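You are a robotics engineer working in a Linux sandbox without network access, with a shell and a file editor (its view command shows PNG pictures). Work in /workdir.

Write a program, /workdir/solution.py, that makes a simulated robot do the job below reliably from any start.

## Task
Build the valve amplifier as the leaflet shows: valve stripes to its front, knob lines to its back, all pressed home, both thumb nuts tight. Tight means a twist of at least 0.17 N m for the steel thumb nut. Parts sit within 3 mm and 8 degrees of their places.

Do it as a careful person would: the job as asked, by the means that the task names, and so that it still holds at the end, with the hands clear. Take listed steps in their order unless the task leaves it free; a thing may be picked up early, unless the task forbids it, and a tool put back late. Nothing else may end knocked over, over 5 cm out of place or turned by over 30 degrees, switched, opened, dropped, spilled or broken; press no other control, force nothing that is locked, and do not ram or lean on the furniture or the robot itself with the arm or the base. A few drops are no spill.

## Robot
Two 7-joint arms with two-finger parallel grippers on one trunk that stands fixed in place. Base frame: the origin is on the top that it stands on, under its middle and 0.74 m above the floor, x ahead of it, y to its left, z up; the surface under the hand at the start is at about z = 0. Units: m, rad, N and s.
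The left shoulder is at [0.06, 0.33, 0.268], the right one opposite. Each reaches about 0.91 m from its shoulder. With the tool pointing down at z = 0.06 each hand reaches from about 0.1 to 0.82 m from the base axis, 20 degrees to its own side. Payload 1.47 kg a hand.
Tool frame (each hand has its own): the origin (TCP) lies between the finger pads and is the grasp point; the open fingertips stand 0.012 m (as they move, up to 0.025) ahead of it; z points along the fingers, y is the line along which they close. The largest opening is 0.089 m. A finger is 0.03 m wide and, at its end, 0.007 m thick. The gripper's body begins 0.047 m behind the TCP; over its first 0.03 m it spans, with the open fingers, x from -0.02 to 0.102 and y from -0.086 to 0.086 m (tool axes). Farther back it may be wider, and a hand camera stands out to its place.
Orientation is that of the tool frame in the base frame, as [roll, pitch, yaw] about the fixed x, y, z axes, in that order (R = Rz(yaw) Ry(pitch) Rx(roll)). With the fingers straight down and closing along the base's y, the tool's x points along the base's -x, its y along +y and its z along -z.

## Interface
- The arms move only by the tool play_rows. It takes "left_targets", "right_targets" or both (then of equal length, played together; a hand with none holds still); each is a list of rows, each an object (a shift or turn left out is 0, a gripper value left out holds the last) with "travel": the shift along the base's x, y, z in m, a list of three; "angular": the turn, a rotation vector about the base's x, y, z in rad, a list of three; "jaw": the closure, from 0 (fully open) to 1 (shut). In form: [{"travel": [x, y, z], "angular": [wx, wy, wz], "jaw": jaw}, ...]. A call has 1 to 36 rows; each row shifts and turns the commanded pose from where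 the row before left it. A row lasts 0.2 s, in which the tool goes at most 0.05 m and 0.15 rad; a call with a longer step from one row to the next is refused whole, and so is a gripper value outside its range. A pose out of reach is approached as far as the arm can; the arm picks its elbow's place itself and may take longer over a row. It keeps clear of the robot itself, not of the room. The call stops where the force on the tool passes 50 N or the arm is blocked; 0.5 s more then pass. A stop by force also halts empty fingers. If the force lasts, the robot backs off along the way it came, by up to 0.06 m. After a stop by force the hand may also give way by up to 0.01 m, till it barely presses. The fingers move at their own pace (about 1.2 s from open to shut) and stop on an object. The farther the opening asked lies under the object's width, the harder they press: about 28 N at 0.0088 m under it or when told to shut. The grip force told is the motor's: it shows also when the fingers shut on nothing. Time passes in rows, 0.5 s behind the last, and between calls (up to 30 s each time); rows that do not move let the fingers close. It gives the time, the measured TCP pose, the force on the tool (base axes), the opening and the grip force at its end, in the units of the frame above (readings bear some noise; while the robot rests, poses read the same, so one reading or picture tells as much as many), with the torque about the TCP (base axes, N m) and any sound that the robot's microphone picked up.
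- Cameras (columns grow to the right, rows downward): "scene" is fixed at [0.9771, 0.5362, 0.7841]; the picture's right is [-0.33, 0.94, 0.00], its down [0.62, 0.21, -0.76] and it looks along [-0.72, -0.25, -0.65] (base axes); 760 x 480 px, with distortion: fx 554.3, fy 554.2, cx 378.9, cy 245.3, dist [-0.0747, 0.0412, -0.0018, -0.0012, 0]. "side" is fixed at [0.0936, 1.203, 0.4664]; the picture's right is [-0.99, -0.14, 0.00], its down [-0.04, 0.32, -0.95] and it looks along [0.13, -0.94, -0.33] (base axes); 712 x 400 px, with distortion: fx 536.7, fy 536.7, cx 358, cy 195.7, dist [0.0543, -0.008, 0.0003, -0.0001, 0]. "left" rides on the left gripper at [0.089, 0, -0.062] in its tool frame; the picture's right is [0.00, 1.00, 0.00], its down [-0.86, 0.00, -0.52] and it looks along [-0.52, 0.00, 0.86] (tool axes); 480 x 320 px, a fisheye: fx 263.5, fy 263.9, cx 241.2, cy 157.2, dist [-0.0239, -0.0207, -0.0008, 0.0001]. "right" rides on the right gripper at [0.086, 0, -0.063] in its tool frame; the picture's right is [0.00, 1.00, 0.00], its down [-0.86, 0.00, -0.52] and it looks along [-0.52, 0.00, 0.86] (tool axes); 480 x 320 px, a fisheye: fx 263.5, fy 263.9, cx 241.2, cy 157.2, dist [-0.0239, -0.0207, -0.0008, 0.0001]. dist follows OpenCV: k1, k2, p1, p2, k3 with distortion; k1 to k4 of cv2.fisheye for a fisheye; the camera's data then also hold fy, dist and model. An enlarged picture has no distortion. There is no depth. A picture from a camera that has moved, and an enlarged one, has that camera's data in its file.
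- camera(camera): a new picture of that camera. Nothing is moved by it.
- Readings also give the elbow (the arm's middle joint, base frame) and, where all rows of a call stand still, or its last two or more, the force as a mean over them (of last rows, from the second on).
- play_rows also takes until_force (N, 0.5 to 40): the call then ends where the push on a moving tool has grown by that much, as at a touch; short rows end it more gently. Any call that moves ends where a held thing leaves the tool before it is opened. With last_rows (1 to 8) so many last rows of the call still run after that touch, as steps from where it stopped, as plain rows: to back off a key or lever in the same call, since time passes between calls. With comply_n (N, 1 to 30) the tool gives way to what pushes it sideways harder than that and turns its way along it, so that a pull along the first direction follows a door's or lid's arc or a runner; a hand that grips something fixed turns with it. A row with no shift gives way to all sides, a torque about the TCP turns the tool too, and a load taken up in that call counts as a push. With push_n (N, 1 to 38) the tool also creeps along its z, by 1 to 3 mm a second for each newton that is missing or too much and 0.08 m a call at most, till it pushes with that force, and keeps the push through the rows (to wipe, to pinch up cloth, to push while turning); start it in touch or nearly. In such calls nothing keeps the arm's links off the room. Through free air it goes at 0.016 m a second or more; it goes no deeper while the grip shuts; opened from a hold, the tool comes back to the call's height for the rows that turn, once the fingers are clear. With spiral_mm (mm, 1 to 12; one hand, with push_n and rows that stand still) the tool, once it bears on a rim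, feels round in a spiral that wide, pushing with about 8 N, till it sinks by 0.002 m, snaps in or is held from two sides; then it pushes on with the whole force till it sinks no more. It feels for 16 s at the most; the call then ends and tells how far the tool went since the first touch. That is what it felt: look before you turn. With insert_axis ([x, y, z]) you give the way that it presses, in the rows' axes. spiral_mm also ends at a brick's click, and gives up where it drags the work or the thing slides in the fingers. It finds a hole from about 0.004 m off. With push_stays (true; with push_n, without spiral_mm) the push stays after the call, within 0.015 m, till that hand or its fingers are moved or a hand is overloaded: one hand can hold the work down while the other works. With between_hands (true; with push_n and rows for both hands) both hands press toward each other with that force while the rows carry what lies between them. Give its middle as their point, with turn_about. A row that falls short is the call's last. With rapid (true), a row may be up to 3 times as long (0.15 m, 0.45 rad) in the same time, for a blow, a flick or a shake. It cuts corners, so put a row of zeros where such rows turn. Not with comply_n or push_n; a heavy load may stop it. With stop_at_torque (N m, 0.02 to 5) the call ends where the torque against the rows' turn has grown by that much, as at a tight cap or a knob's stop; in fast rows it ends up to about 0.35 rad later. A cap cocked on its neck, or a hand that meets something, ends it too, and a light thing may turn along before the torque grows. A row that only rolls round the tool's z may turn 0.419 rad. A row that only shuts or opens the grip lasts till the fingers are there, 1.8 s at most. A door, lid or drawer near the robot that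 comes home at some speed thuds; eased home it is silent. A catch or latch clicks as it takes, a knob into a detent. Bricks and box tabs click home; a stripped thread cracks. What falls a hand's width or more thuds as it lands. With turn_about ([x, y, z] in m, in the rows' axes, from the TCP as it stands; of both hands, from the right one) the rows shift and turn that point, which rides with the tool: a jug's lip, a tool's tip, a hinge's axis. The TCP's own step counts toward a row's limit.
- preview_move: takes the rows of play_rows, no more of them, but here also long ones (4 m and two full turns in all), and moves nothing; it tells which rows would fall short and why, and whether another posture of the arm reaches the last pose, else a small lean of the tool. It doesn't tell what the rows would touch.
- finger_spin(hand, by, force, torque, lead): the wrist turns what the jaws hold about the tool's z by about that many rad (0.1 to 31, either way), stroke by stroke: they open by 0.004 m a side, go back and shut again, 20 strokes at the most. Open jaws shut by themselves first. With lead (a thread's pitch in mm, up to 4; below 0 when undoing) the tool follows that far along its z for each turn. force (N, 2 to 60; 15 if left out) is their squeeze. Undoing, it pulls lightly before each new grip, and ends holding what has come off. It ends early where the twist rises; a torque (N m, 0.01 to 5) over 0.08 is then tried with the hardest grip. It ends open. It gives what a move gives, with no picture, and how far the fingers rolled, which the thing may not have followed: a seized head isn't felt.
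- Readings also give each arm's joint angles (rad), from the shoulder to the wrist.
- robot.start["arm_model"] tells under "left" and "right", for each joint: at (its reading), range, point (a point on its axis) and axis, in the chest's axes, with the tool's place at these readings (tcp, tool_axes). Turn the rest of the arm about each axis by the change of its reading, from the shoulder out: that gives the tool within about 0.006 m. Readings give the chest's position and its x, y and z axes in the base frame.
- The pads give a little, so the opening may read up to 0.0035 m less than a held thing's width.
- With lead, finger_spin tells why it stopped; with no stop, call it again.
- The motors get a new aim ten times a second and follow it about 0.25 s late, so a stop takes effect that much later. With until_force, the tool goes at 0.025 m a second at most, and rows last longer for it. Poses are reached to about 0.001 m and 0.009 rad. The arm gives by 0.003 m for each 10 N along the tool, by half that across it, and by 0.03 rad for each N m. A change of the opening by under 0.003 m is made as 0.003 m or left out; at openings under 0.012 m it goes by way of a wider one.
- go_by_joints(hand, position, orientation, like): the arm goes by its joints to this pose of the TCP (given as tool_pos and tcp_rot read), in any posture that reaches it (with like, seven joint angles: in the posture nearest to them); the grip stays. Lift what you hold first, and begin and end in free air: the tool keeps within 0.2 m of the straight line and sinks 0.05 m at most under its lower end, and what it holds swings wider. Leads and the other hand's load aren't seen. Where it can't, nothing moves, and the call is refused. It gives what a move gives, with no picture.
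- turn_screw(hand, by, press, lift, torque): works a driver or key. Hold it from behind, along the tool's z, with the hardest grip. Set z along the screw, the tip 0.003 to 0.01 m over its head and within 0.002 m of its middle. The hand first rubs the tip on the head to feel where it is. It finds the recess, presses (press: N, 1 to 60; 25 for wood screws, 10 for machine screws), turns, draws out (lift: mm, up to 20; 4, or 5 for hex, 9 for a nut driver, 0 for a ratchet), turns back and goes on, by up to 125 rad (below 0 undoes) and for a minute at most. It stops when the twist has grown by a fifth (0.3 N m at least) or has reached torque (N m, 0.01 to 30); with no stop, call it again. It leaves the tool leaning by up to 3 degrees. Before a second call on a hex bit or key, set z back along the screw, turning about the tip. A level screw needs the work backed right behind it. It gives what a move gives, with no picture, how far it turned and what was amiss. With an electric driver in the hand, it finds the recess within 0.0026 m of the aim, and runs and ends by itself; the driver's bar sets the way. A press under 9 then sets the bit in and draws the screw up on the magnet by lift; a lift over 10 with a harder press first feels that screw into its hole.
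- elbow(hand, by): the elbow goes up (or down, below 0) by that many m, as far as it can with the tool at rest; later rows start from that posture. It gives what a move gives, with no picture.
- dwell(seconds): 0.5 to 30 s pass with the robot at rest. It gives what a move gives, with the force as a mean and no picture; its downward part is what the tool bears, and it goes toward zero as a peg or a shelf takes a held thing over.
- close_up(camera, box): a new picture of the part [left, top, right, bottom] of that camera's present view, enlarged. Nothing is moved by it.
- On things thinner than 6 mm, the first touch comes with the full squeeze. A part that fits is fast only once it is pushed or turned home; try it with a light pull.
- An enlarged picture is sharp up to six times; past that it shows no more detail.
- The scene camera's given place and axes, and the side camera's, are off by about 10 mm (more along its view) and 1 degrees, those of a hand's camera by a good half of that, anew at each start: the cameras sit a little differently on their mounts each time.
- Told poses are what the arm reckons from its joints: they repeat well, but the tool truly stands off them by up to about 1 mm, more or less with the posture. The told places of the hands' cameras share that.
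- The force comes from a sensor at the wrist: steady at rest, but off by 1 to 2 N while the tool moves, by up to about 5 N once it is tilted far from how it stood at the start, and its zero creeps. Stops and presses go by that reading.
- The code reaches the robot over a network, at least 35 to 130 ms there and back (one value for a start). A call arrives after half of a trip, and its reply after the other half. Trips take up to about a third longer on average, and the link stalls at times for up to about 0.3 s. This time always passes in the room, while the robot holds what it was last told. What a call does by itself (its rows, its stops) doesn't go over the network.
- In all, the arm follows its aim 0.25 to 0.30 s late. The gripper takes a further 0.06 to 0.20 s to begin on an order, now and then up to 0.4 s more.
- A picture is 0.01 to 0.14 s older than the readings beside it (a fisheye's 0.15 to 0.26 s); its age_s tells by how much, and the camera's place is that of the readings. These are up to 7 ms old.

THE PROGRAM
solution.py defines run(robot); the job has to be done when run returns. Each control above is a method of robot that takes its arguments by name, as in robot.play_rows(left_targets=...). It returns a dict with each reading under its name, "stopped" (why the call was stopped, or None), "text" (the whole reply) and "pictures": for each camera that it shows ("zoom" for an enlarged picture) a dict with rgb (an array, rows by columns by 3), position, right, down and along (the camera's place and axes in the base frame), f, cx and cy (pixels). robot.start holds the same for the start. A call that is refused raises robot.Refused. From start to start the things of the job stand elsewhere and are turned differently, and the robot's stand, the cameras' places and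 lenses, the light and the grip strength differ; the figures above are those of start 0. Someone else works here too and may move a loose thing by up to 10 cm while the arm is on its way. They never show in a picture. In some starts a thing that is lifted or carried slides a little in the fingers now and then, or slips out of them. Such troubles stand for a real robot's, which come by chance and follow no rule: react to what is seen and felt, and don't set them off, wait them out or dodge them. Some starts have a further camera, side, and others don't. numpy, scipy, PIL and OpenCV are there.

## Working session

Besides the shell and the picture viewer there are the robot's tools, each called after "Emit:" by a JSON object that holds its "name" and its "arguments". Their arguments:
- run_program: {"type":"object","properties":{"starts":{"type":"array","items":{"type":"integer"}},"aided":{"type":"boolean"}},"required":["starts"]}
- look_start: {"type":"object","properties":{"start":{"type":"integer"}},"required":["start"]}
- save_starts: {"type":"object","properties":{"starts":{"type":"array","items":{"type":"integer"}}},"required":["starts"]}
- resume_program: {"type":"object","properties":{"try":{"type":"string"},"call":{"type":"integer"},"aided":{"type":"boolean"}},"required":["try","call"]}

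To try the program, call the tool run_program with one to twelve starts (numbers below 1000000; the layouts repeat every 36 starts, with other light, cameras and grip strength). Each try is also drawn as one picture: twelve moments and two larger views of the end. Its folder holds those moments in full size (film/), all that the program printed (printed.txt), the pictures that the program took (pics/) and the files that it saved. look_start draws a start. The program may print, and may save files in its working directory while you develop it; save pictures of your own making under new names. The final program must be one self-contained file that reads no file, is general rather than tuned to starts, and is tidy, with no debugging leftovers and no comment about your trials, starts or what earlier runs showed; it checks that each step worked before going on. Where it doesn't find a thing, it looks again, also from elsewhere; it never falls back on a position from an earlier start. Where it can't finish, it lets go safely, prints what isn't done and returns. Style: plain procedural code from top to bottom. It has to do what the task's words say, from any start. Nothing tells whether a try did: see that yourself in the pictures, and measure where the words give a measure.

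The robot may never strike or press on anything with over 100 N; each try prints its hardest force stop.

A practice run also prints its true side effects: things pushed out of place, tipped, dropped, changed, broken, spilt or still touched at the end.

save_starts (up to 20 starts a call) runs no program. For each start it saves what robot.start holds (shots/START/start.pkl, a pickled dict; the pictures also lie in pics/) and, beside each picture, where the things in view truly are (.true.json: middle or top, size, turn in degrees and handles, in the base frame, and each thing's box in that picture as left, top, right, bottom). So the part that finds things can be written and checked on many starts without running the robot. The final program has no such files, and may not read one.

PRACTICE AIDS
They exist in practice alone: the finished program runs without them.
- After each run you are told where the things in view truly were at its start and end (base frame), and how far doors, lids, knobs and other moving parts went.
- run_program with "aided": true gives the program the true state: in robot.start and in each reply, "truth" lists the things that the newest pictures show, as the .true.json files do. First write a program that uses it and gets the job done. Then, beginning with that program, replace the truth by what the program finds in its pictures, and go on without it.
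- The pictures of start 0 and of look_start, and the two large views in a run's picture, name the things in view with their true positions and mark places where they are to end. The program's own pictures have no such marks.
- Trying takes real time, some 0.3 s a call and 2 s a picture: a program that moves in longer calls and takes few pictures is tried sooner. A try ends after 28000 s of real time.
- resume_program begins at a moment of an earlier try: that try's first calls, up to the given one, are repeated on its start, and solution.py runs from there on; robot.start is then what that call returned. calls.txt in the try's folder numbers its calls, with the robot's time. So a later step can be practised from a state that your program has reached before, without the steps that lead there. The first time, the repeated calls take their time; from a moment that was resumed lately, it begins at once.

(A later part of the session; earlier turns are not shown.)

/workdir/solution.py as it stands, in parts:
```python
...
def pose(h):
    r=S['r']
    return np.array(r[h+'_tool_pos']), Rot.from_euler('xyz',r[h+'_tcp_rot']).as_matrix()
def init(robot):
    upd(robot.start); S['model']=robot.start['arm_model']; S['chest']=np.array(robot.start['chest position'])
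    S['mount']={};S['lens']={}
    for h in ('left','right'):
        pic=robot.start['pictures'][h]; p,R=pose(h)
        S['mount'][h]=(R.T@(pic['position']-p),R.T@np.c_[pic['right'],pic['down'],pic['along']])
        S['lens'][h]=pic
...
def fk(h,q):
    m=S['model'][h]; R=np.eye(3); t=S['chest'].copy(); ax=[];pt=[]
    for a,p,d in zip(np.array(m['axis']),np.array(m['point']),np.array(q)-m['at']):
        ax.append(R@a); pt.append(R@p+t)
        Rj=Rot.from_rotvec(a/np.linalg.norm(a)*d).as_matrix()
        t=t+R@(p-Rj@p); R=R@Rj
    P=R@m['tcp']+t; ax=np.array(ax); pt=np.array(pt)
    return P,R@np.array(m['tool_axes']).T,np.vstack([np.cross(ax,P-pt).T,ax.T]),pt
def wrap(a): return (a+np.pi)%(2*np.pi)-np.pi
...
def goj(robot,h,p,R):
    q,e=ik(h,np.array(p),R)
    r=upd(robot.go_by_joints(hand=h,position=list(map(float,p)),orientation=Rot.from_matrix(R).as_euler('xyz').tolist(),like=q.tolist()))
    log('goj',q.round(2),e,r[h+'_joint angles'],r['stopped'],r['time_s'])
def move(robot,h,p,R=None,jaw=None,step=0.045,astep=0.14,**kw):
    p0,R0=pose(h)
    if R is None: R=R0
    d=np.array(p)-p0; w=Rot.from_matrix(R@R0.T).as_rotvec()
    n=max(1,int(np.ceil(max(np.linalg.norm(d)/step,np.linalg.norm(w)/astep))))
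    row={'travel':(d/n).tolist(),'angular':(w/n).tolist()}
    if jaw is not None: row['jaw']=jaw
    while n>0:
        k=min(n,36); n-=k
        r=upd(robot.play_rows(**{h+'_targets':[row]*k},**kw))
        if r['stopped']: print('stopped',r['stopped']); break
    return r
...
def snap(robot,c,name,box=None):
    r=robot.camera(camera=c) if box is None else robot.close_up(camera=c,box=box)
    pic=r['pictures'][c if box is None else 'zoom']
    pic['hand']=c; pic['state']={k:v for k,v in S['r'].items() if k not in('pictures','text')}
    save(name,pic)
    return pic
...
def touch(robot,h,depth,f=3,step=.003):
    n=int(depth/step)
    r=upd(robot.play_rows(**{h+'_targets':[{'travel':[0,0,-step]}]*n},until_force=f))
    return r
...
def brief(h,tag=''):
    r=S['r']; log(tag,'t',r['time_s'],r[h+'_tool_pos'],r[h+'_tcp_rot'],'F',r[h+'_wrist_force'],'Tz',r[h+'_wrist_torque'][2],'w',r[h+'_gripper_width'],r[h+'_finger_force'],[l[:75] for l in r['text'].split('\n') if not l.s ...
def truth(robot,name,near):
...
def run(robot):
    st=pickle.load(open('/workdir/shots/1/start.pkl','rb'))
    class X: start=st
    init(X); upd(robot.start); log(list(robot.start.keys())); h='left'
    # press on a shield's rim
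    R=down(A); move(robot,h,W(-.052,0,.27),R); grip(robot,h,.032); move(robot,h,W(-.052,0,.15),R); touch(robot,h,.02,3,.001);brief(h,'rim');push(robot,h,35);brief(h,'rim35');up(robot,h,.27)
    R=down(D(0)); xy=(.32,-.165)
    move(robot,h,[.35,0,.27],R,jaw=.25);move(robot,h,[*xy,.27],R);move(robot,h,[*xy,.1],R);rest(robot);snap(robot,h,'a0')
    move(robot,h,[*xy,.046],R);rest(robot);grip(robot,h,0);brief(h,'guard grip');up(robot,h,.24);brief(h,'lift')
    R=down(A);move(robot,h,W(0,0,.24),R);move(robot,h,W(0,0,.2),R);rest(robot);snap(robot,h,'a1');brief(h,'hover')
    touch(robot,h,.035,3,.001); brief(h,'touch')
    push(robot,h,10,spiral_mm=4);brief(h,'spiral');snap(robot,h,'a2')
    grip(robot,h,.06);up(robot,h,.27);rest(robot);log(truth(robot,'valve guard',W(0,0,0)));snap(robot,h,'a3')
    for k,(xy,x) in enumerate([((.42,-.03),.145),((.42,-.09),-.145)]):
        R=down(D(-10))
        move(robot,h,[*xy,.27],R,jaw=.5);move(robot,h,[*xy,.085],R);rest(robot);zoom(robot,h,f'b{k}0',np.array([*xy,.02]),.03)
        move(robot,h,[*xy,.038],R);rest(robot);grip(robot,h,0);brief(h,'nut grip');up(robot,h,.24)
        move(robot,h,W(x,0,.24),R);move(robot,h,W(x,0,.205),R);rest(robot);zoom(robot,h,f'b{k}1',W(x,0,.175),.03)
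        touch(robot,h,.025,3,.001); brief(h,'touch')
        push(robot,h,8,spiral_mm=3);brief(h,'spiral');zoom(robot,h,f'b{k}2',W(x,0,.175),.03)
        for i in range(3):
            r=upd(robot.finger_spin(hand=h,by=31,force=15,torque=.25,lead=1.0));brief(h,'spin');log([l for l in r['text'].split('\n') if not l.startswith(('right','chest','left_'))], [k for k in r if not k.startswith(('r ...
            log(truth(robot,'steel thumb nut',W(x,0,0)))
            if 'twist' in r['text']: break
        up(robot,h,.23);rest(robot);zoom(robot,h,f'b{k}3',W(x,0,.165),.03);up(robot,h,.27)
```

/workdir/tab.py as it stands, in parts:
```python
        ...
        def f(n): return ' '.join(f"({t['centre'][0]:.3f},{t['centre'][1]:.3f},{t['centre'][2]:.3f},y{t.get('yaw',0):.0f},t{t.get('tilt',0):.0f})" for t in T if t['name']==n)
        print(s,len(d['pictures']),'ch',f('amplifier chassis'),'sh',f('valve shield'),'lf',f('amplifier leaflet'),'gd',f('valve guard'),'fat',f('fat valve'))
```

View /workdir/v/a.png

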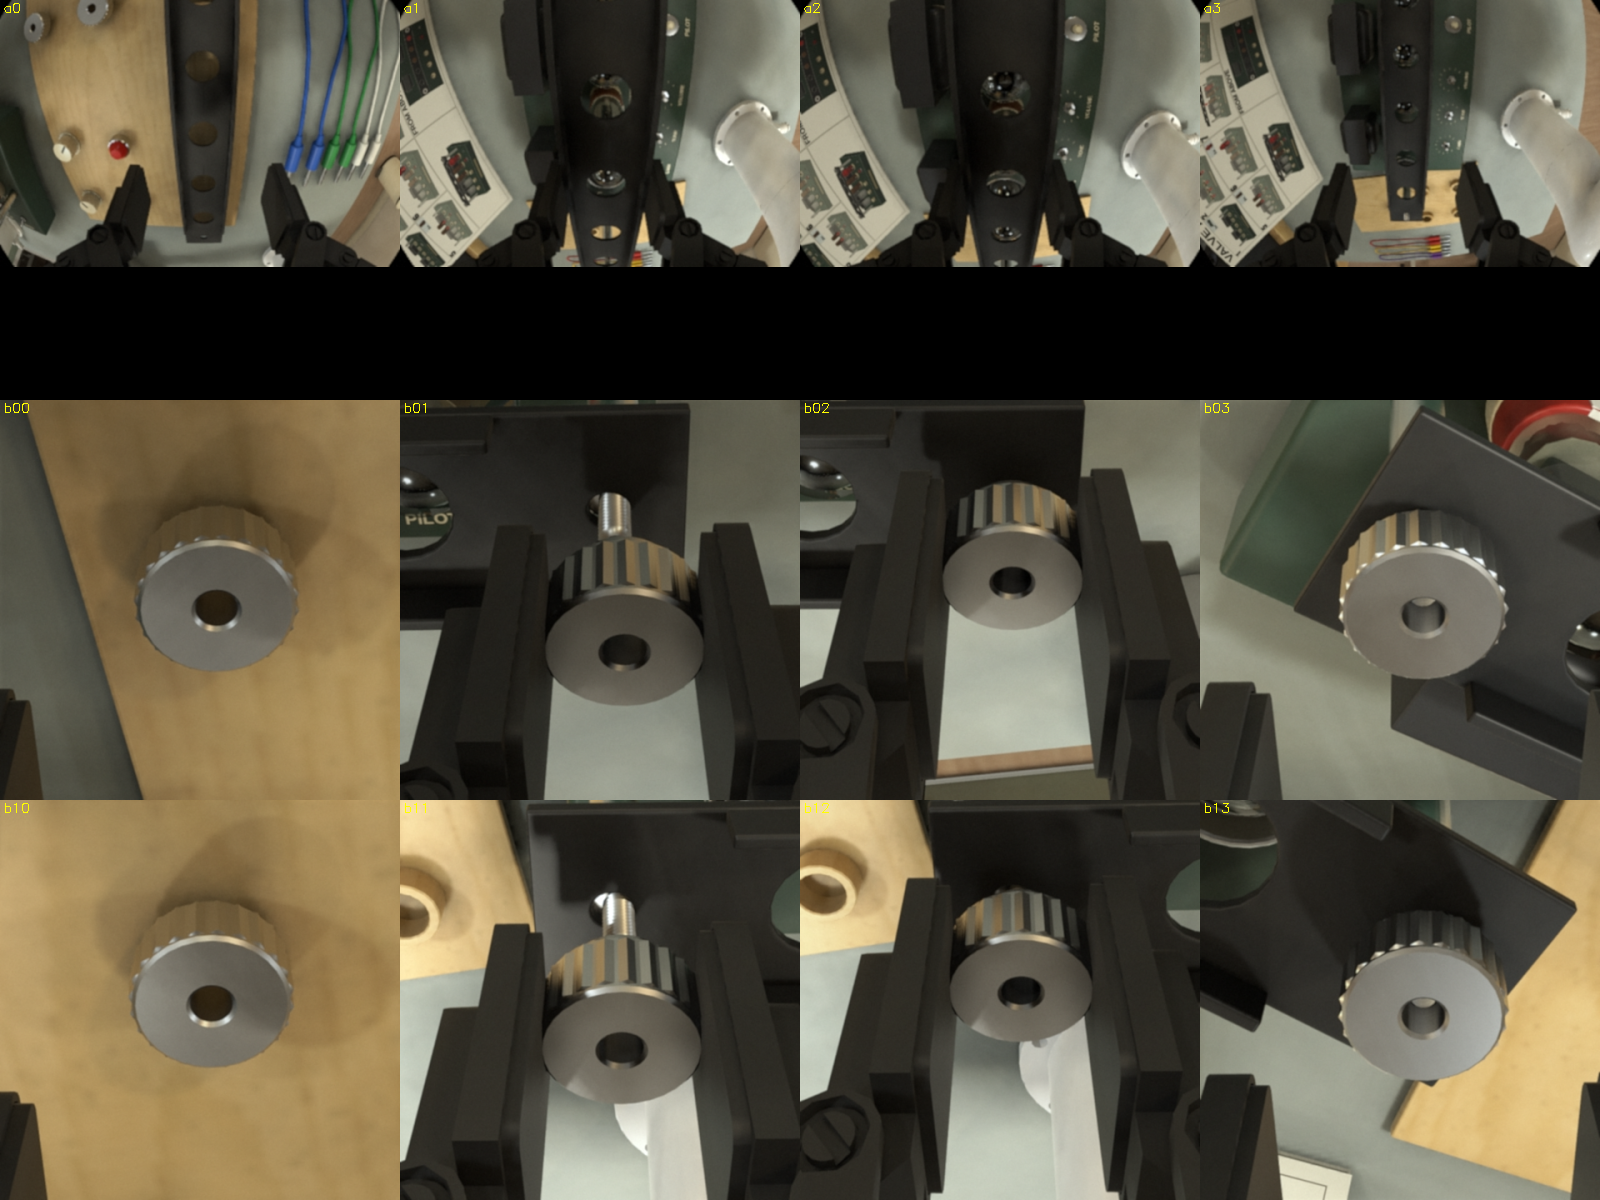

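```bash
cd /workdir; df -h . | tail -1; free -g | head -2; du -sh runs
mkdir -p src; cat > src/a_core.py <<'E'
"""Builds the valve amplifier in the leaflet's order, guided by the hand cameras and by touch."""
from types import SimpleNamespace

import cv2
import numpy as np
from scipy.optimize import least_squares
from scipy.spatial.transform import Rotation

HANDS = ("left", "right")
UP = np.array([0.0, 0.0, 1.0])
OPEN = 0.0889
CAMERA_TILT = 0.544

# The chassis frame lies on the table under the middle socket, x along the sockets, y to the back.
# A part's frame lies in the middle of its foot, z along its axis, and ends parallel to the chassis.
DECK = 0.052
SOCKET_TOP = 0.065
SOCKETS = (-0.104, -0.052, 0.0, 0.052, 0.104)
FRONT_ROW = -0.062
POSTS = (-0.145, 0.145)
POST_TOP = 0.169
BOARD = 0.009

# height, radius: outer size; width: between the fingers; grip: the TCP's height over the foot;
# entry: how far over its seat the part first meets the chassis.
PARTS = {
    "knob": dict(height=0.018, radius=0.0135, width=0.0215, grip=0.029, entry=0.012),
    "cap": dict(height=0.018, radius=0.0105, width=0.0207, grip=0.0275, entry=0.010),
    "short": dict(height=0.074, radius=0.016, width=0.0281, grip=0.064, entry=0.013),
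    "tall": dict(height=0.090, radius=0.016, width=0.0293, grip=0.078, entry=0.013),
    "fat": dict(height=0.096, radius=0.019, width=0.037, grip=0.078, entry=0.013),
    "shield": dict(height=0.066, radius=0.0195, width=0.0384, grip=0.054, entry=0.076),
    "guard": dict(height=0.012, radius=0.022, width=0.0441, grip=0.019, entry=0.015),
    "nut": dict(height=0.017, radius=0.0125, width=0.0246, grip=0.029, entry=0.006),
}
VALVES = ("short", "tall", "fat")

STEPS = (
    ("GAIN knob", "knob", (SOCKETS[0], FRONT_ROW, 0.055)),
    ("TONE knob", "knob", (SOCKETS[1], FRONT_ROW, 0.055)),
    ("VOLUME knob", "knob", (SOCKETS[2], FRONT_ROW, 0.055)),
    ("lamp cap", "cap", (0.078, FRONT_ROW, 0.055)),
    ("first short valve", "short", (SOCKETS[0], 0.0, 0.053)),
    ("second short valve", "short", (SOCKETS[1], 0.0, 0.053)),
    ("first shield", "shield", (SOCKETS[0], 0.0, DECK)),
    ("second shield", "shield", (SOCKETS[1], 0.0, DECK)),
    ("first tall valve", "tall", (SOCKETS[2], 0.0, 0.053)),
    ("second tall valve", "tall", (SOCKETS[3], 0.0, 0.053)),
    ("fat valve", "fat", (SOCKETS[4], 0.0, 0.053)),
    ("valve guard", "guard", (0.0, 0.0, 0.155)),
    ("left thumb nut", "nut", (POSTS[0], 0.0, 0.164)),
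    ("right thumb nut", "nut", (POSTS[1], 0.0, 0.164)),
)

S = SimpleNamespace()


class Setback(Exception):
    """A step did not go as planned and has to be begun again."""


# ---------------------------------------------------------------- geometry

def wrap(angle):
    return (angle + np.pi) % (2 * np.pi) - np.pi


def turn(vector):
    return Rotation.from_rotvec(vector).as_matrix()


def unit(v):
    return v / (np.linalg.norm(v, axis=-1, keepdims=True) + 1e-12)


def heading(v):
    return np.arctan2(v[1], v[0])


def compass(angle):
    return np.array([np.cos(angle), np.sin(angle), 0.0])


def orient(psi, lean=0.0):
    """Tool axes with the fingers down and the camera toward psi; a lean above 0 lifts the camera."""
    return turn(UP * psi) @ np.diag([1.0, -1.0, -1.0]) @ turn([0.0, lean, 0.0])


def thing(kind, p, R, **more):
    return dict(kind=kind, p=np.array(p, float), R=np.array(R, float), **more)


def place_of(frame, local):
    return frame["p"] + np.asarray(local) @ frame["R"].T


def middle(part):
    return place_of(part, UP * PARTS[part["kind"]]["height"] / 2)


def apart(a, b):
    return np.linalg.norm((a - b)[..., :2], axis=-1)


# ---------------------------------------------------------------- the arms

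def begin(robot):
    S.robot, S.now = robot, robot.start
    S.arms = robot.start["arm_model"]
    S.chest = np.array(robot.start["chest position"])
    S.shoulder = {h: S.chest + S.arms[h]["point"][0] for h in HANDS}
    S.aim = {h: tool(h) for h in HANDS}
    S.lens, S.mount, S.trim = {}, {}, {}
    for hand in HANDS:
        picture = robot.start["pictures"][hand]
        p, R = tool(hand)
        S.lens[hand] = picture
        S.mount[hand] = ((picture["position"] - p) @ R, R.T @ axes_of(picture))
        S.trim[hand] = np.zeros(6)
    S.calibrated, S.parked = set(), set()
    S.chassis = S.leaflet = None
    S.loose, S.fitted = [], []
    S.held = {h: None for h in HANDS}


def act(control, **arguments):
    try:
        reply = getattr(S.robot, control)(**arguments)
    except S.robot.Refused as refusal:
        raise Setback(f"{control} was refused: {refusal}")
    if "left_tool_pos" in reply:
        S.now = reply
    return reply


def tool(hand):
    return (np.array(S.now[hand + "_tool_pos"]),
            Rotation.from_euler("xyz", S.now[hand + "_tcp_rot"]).as_matrix())


def opening(hand):
    return S.now[hand + "_gripper_width"]


def side(hand):
    return 1.0 if hand == "left" else -1.0


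def bearing(hand, p):
    return heading(p - S.shoulder[hand])


def wrist_turn(hand, p, psi):
    return wrap(psi - bearing(hand, p))


def attitude(hand):
    """The present heading, counted on as the wrist is wound, and the present lean."""
    p, R = S.aim[hand]
    wound = bearing(hand, p) + side(hand) * S.now[hand + "_joint angles"][6]
    psi = heading(R[:, 1]) + np.pi / 2
    return wound + wrap(psi - wound), np.arctan2(R[:, 2] @ compass(psi), -R[2, 2])


def forward(hand, q):
    arm = S.arms[hand]
    R, shift, axes, points = np.eye(3), S.chest, [], []
    for axis, point, change in zip(np.array(arm["axis"]), np.array(arm["point"]), q - arm["at"]):
        axes.append(R @ axis)
        points.append(R @ point + shift)
        joint = turn(axis * change)
        shift, R = shift + R @ (point - joint @ point), R @ joint
    p = R @ arm["tcp"] + shift
    return p, R @ np.array(arm["tool_axes"]).T, np.vstack([np.cross(axes, p - points).T, np.transpose(axes)])


def posture(hand, p, psi, lean):
    """Joint angles for a pose with the elbow up, and whether they reach it."""
    q = np.array([-side(hand) * bearing(hand, p), 0, 0, 1.5, 0, 1.5, side(hand) * wrist_turn(hand, p, psi)])
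    low, high = np.array(S.arms[hand]["range"]).T
    goal = orient(psi, lean)
    for _ in range(40):
        at, R, jacobian = forward(hand, q)
        miss = np.r_[p - at, Rotation.from_matrix(goal @ R.T).as_rotvec()]
        if np.linalg.norm(miss) < 1e-3:
            return q, True
        jacobian[:, 2] *= 0.2
        step = jacobian.T @ np.linalg.solve(jacobian @ jacobian.T + 1e-4 * np.eye(6), miss) * [1, 1, 0.2, 1, 1, 1, 1]
        q = np.clip(q + step * min(1.0, 0.4 / abs(step).max()), low + 0.05, high - 0.05)
    return q, False


def play(hand, rows, **options):
    """Plays rows and keeps track of the commanded pose."""
    p, R = S.aim[hand]
    for row in rows:
        p, R = p + row.get("travel", 0.0), turn(row.get("angular", np.zeros(3))) @ R
    reply = act("play_rows", **{hand + "_targets": rows}, **options)
    at, axes = tool(hand)
    astray = np.linalg.norm(at - p) > 0.0025 or Rotation.from_matrix(axes @ R.T).magnitude() > 0.02
    S.aim[hand] = (at, axes) if reply["stopped"] or astray or "push_n" in options else (p, R)
    return reply


def closure(width):
    return float(np.clip(1 - width / OPEN, 0, 1))


def set_fingers(hand, width):
    return play(hand, [{"jaw": closure(width)}])


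def rest(hand, rows=2):
    return play(hand, [{}] * rows)


def poses_between(hand, start, goals, pace):
    """Poses, one a row, from start through the goals (p, psi, lean), easing in and out of each leg."""
    p0, psi0, lean0 = start
    poses = []
    for p, psi, lean in goals:
        psi = bearing(hand, p) + wrist_turn(hand, p, psi)
        span = max(np.linalg.norm(p - p0) / pace, np.hypot(psi - psi0, lean - lean0) / 0.14)
        count = int(np.ceil(span + min(span, 1.0)))
        steps = np.minimum(np.minimum(np.arange(count) + 1, count - np.arange(count)), 2)
        for s in np.cumsum(steps) / max(steps.sum(), 1):
            poses.append((p0 + s * (p - p0), psi0 + s * (psi - psi0), lean0 + s * (lean - lean0)))
        p0, psi0, lean0 = p, psi, lean
    return poses


def rows_through(hand, poses):
    p0, R0 = S.aim[hand]
    rows = []
    for p, psi, lean in poses:
        R = orient(psi, lean)
        angular = Rotation.from_matrix(R @ R0.T).as_rotvec()
        parts = int(max(np.linalg.norm(p - p0) / 0.0499, np.linalg.norm(angular) / 0.1499)) + 1
        rows += [{"travel": ((p - p0) / parts).tolist(), "angular": (angular / parts).tolist()}] * parts
        p0, R0 = p, R
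    return rows


def move(hand, goals, pace=0.045, width=None, settle=True):
    """Moves along straight legs and makes sure of the arrival."""
    rows = rows_through(hand, poses_between(hand, (S.aim[hand][0], *attitude(hand)), goals, pace))
    rows += [{}] * (2 if settle or not rows else 0)
    if width is not None:
        rows[0] = dict(rows[0], jaw=closure(width))
    S.parked.discard(hand)
    for first in range(0, len(rows), 36):
        stopped = play(hand, rows[first:first + 36])["stopped"]
        if stopped:
            raise Setback(f"the {hand} hand was stopped: {stopped}")
    p, psi, lean = goals[-1]
    at, R = tool(hand)
    if np.linalg.norm(at - p) > 0.005 or Rotation.from_matrix(R @ orient(psi, lean).T).magnitude() > 0.04:
        raise Setback(f"the {hand} hand fell short")


def rise(hand, height, pace=0.045):
    p = S.aim[hand][0]
    if p[2] < height - 0.001:
        move(hand, [(np.r_[p[:2], height], *attitude(hand))], pace, settle=False)


def feel_along(hand, shift, force=3.0, step=0.002):
    """Moves until it touches something; tells whether it did."""
    count = int(np.clip(np.ceil(np.linalg.norm(shift) / step), 1, 36))
    return bool(play(hand, [{"travel": (shift / count).tolist()}] * count, until_force=force)["stopped"])


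def swing(hand, p, psi, lean=0.0):
    """Goes high above the table by the joints, which also sets the elbow upright."""
    rise(hand, 0.3)
    act("go_by_joints", hand=hand, position=[float(v) for v in p], like=posture(hand, p, psi, lean)[0].tolist(),
        orientation=Rotation.from_matrix(orient(psi, lean)).as_euler("xyz").tolist())
    S.aim[hand] = tool(hand)
    S.parked.discard(hand)


def park(hand):
    if hand not in S.parked:
        azimuth = side(hand) * 1.15
        swing(hand, S.shoulder[hand] + 0.3 * compass(azimuth) + 0.08 * UP, azimuth)
        S.parked.add(hand)


def take_turn(hand):
    """Only one arm is over the work at a time."""
    park(HANDS[1 - HANDS.index(hand)])


# ---------------------------------------------------------------- keeping clear

def hand_boxes(width):
    """The gripper as boxes (low and high corners) in the tool frame, for y above 0."""
    tip = fingertip(width)
    w = width / 2
    knuckle = np.interp(width, [0, 0.029, 0.049, OPEN], [0.050, 0.065, 0.073, 0.086])
    return np.array([
        [[-0.016, w, tip - 0.040], [0.016, w + 0.007, tip]],
        [[-0.009, w, tip - 0.045], [0.009, w + 0.014, tip - 0.009]],
        [[-0.015, w, tip - 0.065], [0.015, w + 0.021, tip - 0.040]],
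        [[-0.009, 0, tip - 0.090], [0.009, (w + 0.021 + knuckle) / 2, tip - 0.050]],
        [[-0.009, 0, tip - 0.110], [0.009, knuckle, tip - 0.058]],
        [[-0.026, 0, -0.100], [0.028, 0.052, -0.042]],
        [[-0.038, 0, -0.200], [0.038, 0.054, -0.090]],
        [[-0.055, 0, -0.300], [0.055, 0.060, -0.160]],
        [[-0.056, 0, -0.125], [0.000, 0.018, -0.075]],
        [[0.070, 0, -0.105], [0.110, 0.016, -0.060]],
        [[0.030, 0, -0.125], [0.090, 0.008, -0.085]]])


def fingertip(width):
    return np.interp(width, [0, 0.03, 0.05, 0.07, OPEN], [0.025, 0.0245, 0.0225, 0.0185, 0.012])


def block(low, high, step=0.006):
    """Points on the top and sides of a box."""
    axes = [np.linspace(a, b, int((b - a) / step) + 2) for a, b in zip(low, high)]
    points = np.stack(np.meshgrid(*axes), -1).reshape(-1, 3)
    return points[(points == high).any(1) | (points[:, :2] == low[:2]).any(1)]


def column(x, y, radius, low, high, step=0.006):
    """Points on an upright cylinder."""
    around = np.linspace(0, 2 * np.pi, max(8, int(7 * radius / step)), endpoint=False)
    rings = [(radius, z) for z in np.linspace(low, high, int((high - low) / step) + 2)]
    rings += [(r, z) for r in np.arange(0, radius, 1.5 * step) for z in (low, high)]
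    return np.vstack([np.c_[x + r * np.cos(around), y + r * np.sin(around), around * 0 + z] for r, z in rings])


def build_hulls():
    hulls = {kind: column(0, 0, part["radius"], 0, part["height"]) for kind, part in PARTS.items()}
    hulls["guard"] = np.vstack([block([-0.16, -0.022, 0], [0.16, 0.022, 0.003]),
                                block([-0.125, -0.022, 0], [0.125, 0.022, 0.012])])
    hulls["chassis"] = np.vstack(
        [block([-0.16, -0.095, 0], [0.16, 0.095, DECK], 0.008),
         block([-0.107, 0.046, DECK], [-0.033, 0.095, 0.105]), block([0.024, 0.046, DECK], [0.112, 0.095, 0.105]),
         column(0.13, FRONT_ROW, 0.012, DECK, 0.078), column(0.078, FRONT_ROW, 0.005, DECK, 0.065)]
        + [column(x, 0, 0.017, DECK, SOCKET_TOP) for x in SOCKETS]
        + [column(x, FRONT_ROW, 0.003, DECK, 0.066) for x in SOCKETS[:3]]
        + [column(x, 0, 0.006, DECK, 0.155, 0.004) for x in POSTS]
        + [column(x, 0, 0.003, 0.155, POST_TOP, 0.004) for x in POSTS])
    across, along = (v.ravel() for v in np.meshgrid(np.linspace(-0.21, 0.21, 43), np.linspace(0, 1, 33)))
    hulls["leaflet"] = np.c_[across, along * 0.175, along * 0.265]
    hulls["shoulder"] = np.vstack([column(0, 0, 0.062, 0, 0.17, 0.01), column(0, 0, 0.07, 0.17, 0.34, 0.01)])
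    return hulls


HULLS = build_hulls()


def obstacles(but=()):
    """Points on everything known to stand on the table."""
    things = [S.chassis, S.leaflet] + S.loose + [seated(kind, seat) for _, kind, seat in S.fitted]
    clouds = [place_of(t, HULLS[t["kind"]]) for t in things if t and not any(t is b for b in but)]
    posts = [HULLS["shoulder"] + np.r_[p[:2], 0] for p in (*S.shoulder.values(), S.chest)]
    return np.vstack(clouds + posts).astype(np.float32)


def seated(kind, seat):
    return thing(kind, place_of(S.chassis, seat), S.chassis["R"])


def clearance(cloud, p, psi, lean, width, load=None):
    """The least gap between the cloud and the hand with its load; 0.03 m counts as plenty."""
    R = orient(psi, lean)
    local = (cloud[apart(cloud, p) < (0.2 if abs(lean) < 0.2 else 0.34)] - p) @ R
    local[:, 1] = abs(local[:, 1])
    boxes = hand_boxes(width)
    if load:
        hull = place_of(load, HULLS[load["kind"]])
        boxes = np.r_[boxes, [[hull.min(0), hull.max(0)]]]
    local = local[((local > boxes[:, 0].min(0) - 0.03) & (local < boxes[:, 1].max(0) + 0.03)).all(1)]
    boxes[:, 0, 1] = np.where(boxes[:, 0, 1] > 0, boxes[:, 0, 1], -1.0)
    beyond = np.maximum(boxes[:, None, 0] - local, local - boxes[:, None, 1])
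    gaps = np.linalg.norm(np.maximum(beyond, 0), axis=2) + np.minimum(beyond.max(2), 0)
    return gaps.min(initial=0.03)


def travel(hand, p, psi, lean=0.0, width=None, but=()):
    """Goes up, across and down to a pose, no higher than it takes to clear everything."""
    take_turn(hand)
    load = S.held[hand]
    if load is None and (hand in S.parked or abs(S.now[hand + "_joint angles"][2]) > 0.9):
        swing(hand, np.r_[p[:2], max(p[2], 0.32)], psi, lean)
    cloud = obstacles(but)
    here = S.aim[hand][0]
    now = attitude(hand)
    span = max(opening(hand), width or 0)
    for height in np.arange(min(max(here[2], p[2]), 0.36), 0.37, 0.015):
        start, end = np.r_[here[:2], max(height, here[2])], np.r_[p[:2], max(height, p[2])]
        if here[2] > p[2] + 0.03 and height < here[2] + 0.001:
            end[2] = (here[2] + p[2]) / 2
        poses = poses_between(hand, (start, *now), [(end, psi, lean)], 0.015)
        need = min(0.012, clearance(cloud, start, *now, span, load) - 0.001,
                   clearance(cloud, end, psi, lean, span, load) - 0.001)
        if all(clearance(cloud, *pose, span, load) >= max(need, 0.004) for pose in poses):
            break
    move(hand, [(start, *now), (end, psi, lean), (p, psi, lean)], width=width)


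def strain(hand, p, psi):
    """How awkward an upright pose is for an arm: 0 is easy, 1 is at its limit."""
    out = apart(p, S.shoulder[hand])
    limit = 0.076 + np.sqrt(max(0.652 ** 2 - (p[2] + 0.247 - S.shoulder[hand][2]) ** 2, 0))
    return max(0.0, (out - limit + 0.1) / 0.08, (0.22 - out) / 0.09, (abs(wrist_turn(hand, p, psi)) - 2.4) / 0.5)


# ---------------------------------------------------------------- the hand cameras

def axes_of(picture):
    return np.c_[picture["right"], picture["down"], picture["along"]]


def trimmed(p, R, trim):
    return p + R @ trim[:3], R @ turn(trim[3:])


def camera_at(hand, p, R):
    """The hand's camera, as a picture without pixels, with the tool at this pose."""
    offset, axes = S.mount[hand]
    at, axes = trimmed(p + R @ offset, R @ axes, S.trim[hand])
    lens = S.lens[hand]
    return dict(at=at, axes=axes, f=lens["f"], fy=lens["fy"], cx=lens["cx"], cy=lens["cy"], dist=lens["dist"])


def project(view, points):
    d = (points - view["at"].astype(points.dtype)) @ view["axes"].astype(points.dtype)
    if view["dist"] is None:
        scale = 1 / np.maximum(d[..., 2], 1e-3)
    else:
        r = np.hypot(d[..., 0], d[..., 1]) + 1e-9
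        t = np.arctan2(r, d[..., 2])
        k = [float(v) for v in view["dist"]]
        tt = np.minimum(t * t, 1.7)
        scale = t * (1 + tt * (k[0] + tt * (k[1] + tt * (k[2] + tt * k[3])))) / r
    return np.stack([view["f"] * scale * d[..., 0] + view["cx"], view["fy"] * scale * d[..., 1] + view["cy"]], -1)


def snapshot(hand, box=None):
    """A picture of the hand's camera, or of a part of its view."""
    if box is None:
        picture = act("camera", camera=hand)["pictures"][hand]
    else:
        picture = act("close_up", camera=hand, box=[int(v) for v in box])["pictures"]["zoom"]
    told = (np.array(picture["position"]), axes_of(picture))
    at, axes = trimmed(*told, S.trim[hand])
    R = told[1] @ S.mount[hand][1].T
    return dict(at=at, axes=axes, told=told, hand=hand, rgb=picture["rgb"], opening=opening(hand),
                tool=dict(p=told[0] - R @ S.mount[hand][0], R=R), f=float(picture["f"]),
                fy=float(picture.get("fy", picture["f"])), cx=float(picture["cx"]), cy=float(picture["cy"]),
                dist=picture["dist"] if box is None else None)


def zoom(hand, points, margin):
    """An enlarged picture that takes in the points and a margin round them."""
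    view = camera_at(hand, *tool(hand))
    points = np.atleast_2d(points)
    uv = project(view, points)
    height, width = S.lens[hand]["rgb"].shape[:2]
    pad = view["f"] * margin / np.linalg.norm(points - view["at"], axis=1).min()
    half = np.clip(np.ptp(uv, axis=0).max() / 2 + pad, 36, height / 2 - 1)
    centre = np.clip((uv.min(0) + uv.max(0)) / 2, half, [width - half, height - half])
    return snapshot(hand, np.r_[centre - half, centre + half])


def viewpoint(hand, target, psi, distance, lean=CAMERA_TILT):
    """Where the TCP has to be for the camera to look at the target."""
    R = orient(psi, lean)
    offset, axes = S.mount[hand]
    return target - R @ (axes[:, 2] * distance + offset)
E
cat > src/dev.py <<'E'


# ======== development wrapper ========
import pickle, sys, time, traceback
_LOG = open('log.txt', 'w')
_PICS = open('pics.pkl', 'wb')
_N = [0]
TRUTH = {}
def log(*a):
    print(f"[{S.now['time_s']:.0f}s c{_N[0]}]", *[np.round(x, 4).tolist() if isinstance(x, (np.ndarray, np.floating, float)) else x for x in a], file=_LOG, flush=True)
_act, _snapshot, _run = act, snapshot, run
def act(control, **a):
    _N[0] += 1
    r = _act(control, **a)
    if 'truth' in r: TRUTH['last'] = r['truth']
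    if control not in ('camera', 'close_up'):
        h = a.get('hand') or ('left' if 'left_targets' in a else 'right')
        extra = [l[:110] for l in r['text'].split('\n') if not l.startswith(('left', 'right', 'chest', 'time_s', 'stops so far'))]
        st = [f.name for f in traceback.extract_stack()[:-1] if f.name not in ('play', 'move', 'run', '<module>', '_run_code', '_run_module_as_main') and not f.name.startswith('_')]
        log(' .', '/'.join(st[-2:]), h[0], r[h + '_tool_pos'], 'F', r[h + '_wrist_force'], 'w', r[h + '_gripper_width'], 'q3,7', r[h + '_joint angles'][2], r[h + '_joint angles'][6], *extra)
    return r
def snapshot(hand, box=None):
    v = _snapshot(hand, box)
    st = [f.name for f in traceback.extract_stack()[:-1] if f.name not in ('zoom', 'run', '<module>', '_run_code', '_run_module_as_main')]
    d = dict(v, rgb=cv2.imencode('.png', v['rgb'])[1], truth=TRUTH.get('last'), tag=getattr(S, 'tag', None), stack=st, call=_N[0], time=S.now['time_s'],
             state=dict(trim=dict(S.trim), chassis=S.chassis, leaflet=S.leaflet, loose=S.loose, fitted=S.fitted, held=S.held))
    pickle.dump(d, _PICS); _PICS.flush()
    return v
def run(robot):
    t0 = time.time()
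    pickle.dump({k: v for k, v in robot.start.items()}, open('start.pkl', 'wb'))
    try:
        _run(robot)
    finally:
        log('END cpu', time.process_time(), 'real', time.time() - t0)
E
cat > src/aided.py <<'E'


NAMES = {'cream knob': 'knob', 'red lamp cap': 'cap', 'short valve': 'short', 'tall valve': 'tall', 'fat valve': 'fat', 'valve shield': 'shield', 'valve guard': 'guard', 'steel thumb nut': 'nut', 'amplifier chassis': 'chassis', 'amplifier leaflet': 'leaflet'}
def true_things(T=None):
    out = []
    for t in (T if T is not None else TRUTH['last']):
        k = NAMES.get(t['name'])
        if not k: continue
        R = turn(UP * np.radians(t['yaw'])); c = np.array(t['centre'])
        if k == 'chassis': p = c * [1, 1, 0]
        elif k == 'leaflet': p = c * [1, 1, 0] - R[:, 1] * .0965
        else:
            if t['tilt'] > 30: R = R @ turn([0, np.radians(t['tilt']), 0])
            p = c - R[:, 2] * PARTS[k]['height'] / 2
        out.append(thing(k, p, R, tilt=t['tilt']))
    return out
def absorb(skip=None):
    for t in true_things():
        if t['kind'] == 'chassis':
            if S.chassis and apart(S.chassis['p'], t['p']) > .002: log('CHASSIS MOVED', S.chassis['p'], t['p'])
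            S.chassis = t
        elif t['kind'] == 'leaflet': S.leaflet = t
        elif middle(t)[2] < .062 and not any(apart(middle(t), middle(o)) < .012 for o in S.loose): S.loose.append(t)
def survey():
    for hand, y in (('right', -.35), ('right', -.05), ('left', .25), ('left', .55)):
        take_turn(hand)
        p = viewpoint(hand, np.array([.40, y, 0]), 0, .42)
        swing(hand, p, 0, CAMERA_TILT); rest(hand)
        S.tag = 'survey'
        snapshot(hand); absorb()
        for u in (55, 235):
            for v in (0, 130):
                snapshot(hand, [u, v, u + 190, v + 190]); absorb()
def calibrate(hand):
    c = place_of(S.chassis, [0, 0, SOCKET_TOP]); az = bearing(hand, c); S.tag = 'calib'
    for psi, z in ((-2.1, .25), (-2.1, .14), (0, .14), (2.1, .14), (2.1, .25), (0, .25)):
        p = np.r_[c[:2], z] - compass(az + psi) * (.04 if z > .2 else 0)
        travel(hand, p, az + psi, 0, width=OPEN); rest(hand)
        zoom(hand, place_of(S.chassis, [[-.052, 0, SOCKET_TOP], [.052, 0, SOCKET_TOP]]), .03)
    S.calibrated.add(hand)
def choose(part, kind, seat):
    d = PARTS[kind]; goal = seated(kind, seat); cloud = obstacles([part]); best = None
    a, b = part['p'] + UP * d['grip'], goal['p'] + UP * d['grip']
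    angles = np.radians(np.arange(0, 360, 10)); yaw, gyaw = heading(part['R'][:, 0]), heading(goal['R'][:, 0])
    ca = np.array([clearance(cloud, a, yaw + x, 0, d['width'] + .016) for x in angles]); cb = np.array([clearance(cloud, b, gyaw + x, 0, d['width'] + .008) for x in angles])
    for hand in HANDS:
        sa = np.array([strain(hand, a + .05 * UP, yaw + x) for x in angles]); sb = np.array([strain(hand, b + .05 * UP, gyaw + x) for x in angles])
        A = np.maximum(0, .012 - ca) * 300 + sa ** 2 * 2 + (sa > 1) * 10; B = np.maximum(0, .012 - cb) * 300 + sb ** 2 * 2 + (sb > 1) * 10
        C = A[:, None] + B[None] + .15 * abs(wrist_turn(hand, a, yaw + angles)[:, None] - wrist_turn(hand, b, gyaw + angles)[None]) + .3 * (hand in S.parked)
        if kind in VALVES or kind == 'knob': C = C + (1 - np.eye(36)) * 1e3
        if kind in VALVES: C = C + 3 * np.maximum(0, abs(wrap(angles + np.pi / 2)) - .9)[:, None]
        if kind == 'guard':
            ok = np.isin(np.arange(36), (0, 18)); C = C + (1 - np.outer(ok, ok)) * 1e3
        i, j = np.unravel_index(C.argmin(), C.shape)
        if best is None or C[i, j] < best[0]: best = (C[i, j], hand, yaw + angles[i], gyaw + angles[j], ca[i], cb[j], sa[i], sb[j])
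    log('choose', kind, *best); return best[1:4]
def nearest(kind, p):
    T = [t for t in true_things() if t['kind'] == kind]
    return min(T, key=lambda t: np.linalg.norm(t['p'] - p)) if T else None
def do(name, kind, seat):
    d = PARTS[kind]
    C = [t for t in S.loose if t['kind'] == kind and t['R'][2, 2] > .9]
    if not C: log('NO PART', name); return
    part = max(C, key=lambda t: middle(t)[2] * 0 - apart(t['p'], S.chassis['p']))
    for k in range(3):
        hand, psi, gpsi = choose(part, kind, seat)
        a = part['p'] + UP * d['grip']; lift = max(.045, d['height'] - d['grip'] + .05)
        travel(hand, a + UP * lift, psi, width=d['width'] + .02)
        S.tag = ('pick', kind)
        if kind == 'guard': snapshot(hand)
        zoom(hand, place_of(part, [[0, 0, 0], [0, 0, d['height']]]), d['radius'] + (.018 if kind != 'guard' else .04))
        t = nearest(kind, part['p'])
        if t is not None and np.linalg.norm(t['p'] - part['p']) < .003: break
        rise(hand, .28); rest(hand); S.tag = 'refind'; snapshot(hand)
        T = [t for t in true_things() if t['kind'] == kind and middle(t)[2] < .062 and not any(o is not part and apart(o['p'], t['p']) < .003 for o in S.loose)]
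        log('MOVED', name, part['p'], [(t['p'].round(3).tolist(), t['tilt']) for t in T])
        if not T: return
        part.update(min(T, key=lambda t: apart(t['p'], part['p'])))
    if feel_along(hand, -UP * lift, 5, .004): log('BUMP at pick', name)
    set_fingers(hand, 0)
    if abs(opening(hand) - d['width']) > .004: log('BAD GRIP', name, opening(hand)); set_fingers(hand, .06); rise(hand, .25); return
    S.loose = [t for t in S.loose if t is not part]
    p, R = tool(hand); S.held[hand] = thing(kind, (part['p'] - p) @ R, R.T @ part['R'])
    rise(hand, p[2] + .025, .01)
    hover = place_of(S.chassis, seat) + UP * (d['grip'] + d['entry'] + .02)
    travel(hand, hover, gpsi)
    for k in range(2):
        S.tag = ('held', kind); p, R = tool(hand); mine = thing(kind, p + R @ S.held[hand]['p'], R @ S.held[hand]['R'])
        zoom(hand, place_of(mine, [[0, 0, 0], [0, 0, d['height']]]), d['radius'] + (.008 if kind != 'guard' else .04)); t = nearest(kind, mine['p'])
        S.tag = ('target', kind, seat)
        zoom(hand, place_of(S.chassis, np.array(seat) + UP * d['entry']), .05); old = S.chassis; absorb()
        if apart(old['p'], S.chassis['p']) < .003: break
        travel(hand, place_of(S.chassis, seat) + UP * (d['grip'] + d['entry'] + .02), gpsi + heading(S.chassis['R'][:, 0]) - heading(old['R'][:, 0]))
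    off = (t['p'] - mine['p']) @ R
    log('INHAND', name, off * 1000, 'tilt', t['tilt'], 'yaw', np.degrees(wrap(heading(t['R'][:, 0]) - heading(mine['R'][:, 0]))), 'SLID' if np.linalg.norm(off) > .003 else '')
    goal = place_of(S.chassis, seat); p, psi = S.aim[hand][0], attitude(hand)[0]
    move(hand, [(p + np.r_[(goal - t['p'])[:2], max(0, goal[2] + d['entry'] + .004 - t['p'][2]) - max(0, t['p'][2] - goal[2] - d['entry'] - .004)], psi, 0)], .01)
    hang = p[2] - t['p'][2]
    feel_along(hand, -UP * (d['entry'] + .008), 3, .0015)
    depth = lambda: tool(hand)[0][2] - hang - goal[2]
    if kind in VALVES + ('knob', 'cap'):
        r = play(hand, [{}] * 8, push_n=25) if depth() < .004 else {'text': ''}
        if 'snap' not in r['text']: r = play(hand, [{}] * 8, push_n=25, spiral_mm=4)
        if 'snap' not in r['text']: r = play(hand, [{}] * 8, push_n=30)
        log('RESULT', name, 'snap' in r['text'], depth())
    else:
        for k in range(3):
            if depth() > .002: play(hand, [{}] * 8, push_n=8, spiral_mm=4)
        log('RESULT', name, depth())
    S.held[hand] = None
    if kind == 'nut':
        set_fingers(hand, .034); p = S.aim[hand][0]; move(hand, [(np.r_[p[:2], .198], attitude(hand)[0], 0)], .005)
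        for k in range(4):
            r = act('finger_spin', hand=hand, by=31, force=15, torque=.25, lead=1.); S.aim[hand] = tool(hand)
            if r['stopped']: break
    else:
        set_fingers(hand, d['width'] + .009)
    S.fitted.append((name, kind, seat))
    rise(hand, goal[2] + d['height'] + .05, .02); rest(hand); S.tag = ('done', kind, seat)
    zoom(hand, goal + UP * d['height'] / 2, .06); t = nearest(kind, goal)
    log('SEATED', name, (t['p'] - goal) * 1000, t['tilt'], np.degrees(wrap(heading(t['R'][:, 0]) - heading(S.chassis['R'][:, 0]))))
def run(robot):
    begin(robot)
    survey()
    if S.leaflet is None: S.leaflet = thing('leaflet', [S.chassis['p'][0] + .21, S.chassis['p'][1], 0], turn(-UP * np.pi / 2))
    for hand in ('left', 'right'):
        try: calibrate(hand)
        except Setback as e: log('SETBACK calib', e)
    for step in STEPS:
        try: do(*step)
        except Setback as e:
            log('SETBACK', step[0], e)
            for hand in HANDS:
                if hand not in S.parked:
                    S.tag = 'setback'; snapshot(hand); log('TRUTH', [(t['kind'], middle(t).round(3).tolist(), t['tilt']) for t in true_things() if t['kind'] == step[1]])
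                    S.held[hand] = None; rise(hand, .3); set_fingers(hand, OPEN); snapshot(hand)
    for hand in HANDS: park(hand)
E
cat src/a_core.py src/aided.py src/dev.py > solution.py; python3 -c "
import ast;ast.parse(open('solution.py').read())"
```

```text
/dev/vda        252G  1.9G   80G   3% /
               total        used        free      shared  buff/cache   available
Mem:               3           0           3           0           0           3
288M	runs
```

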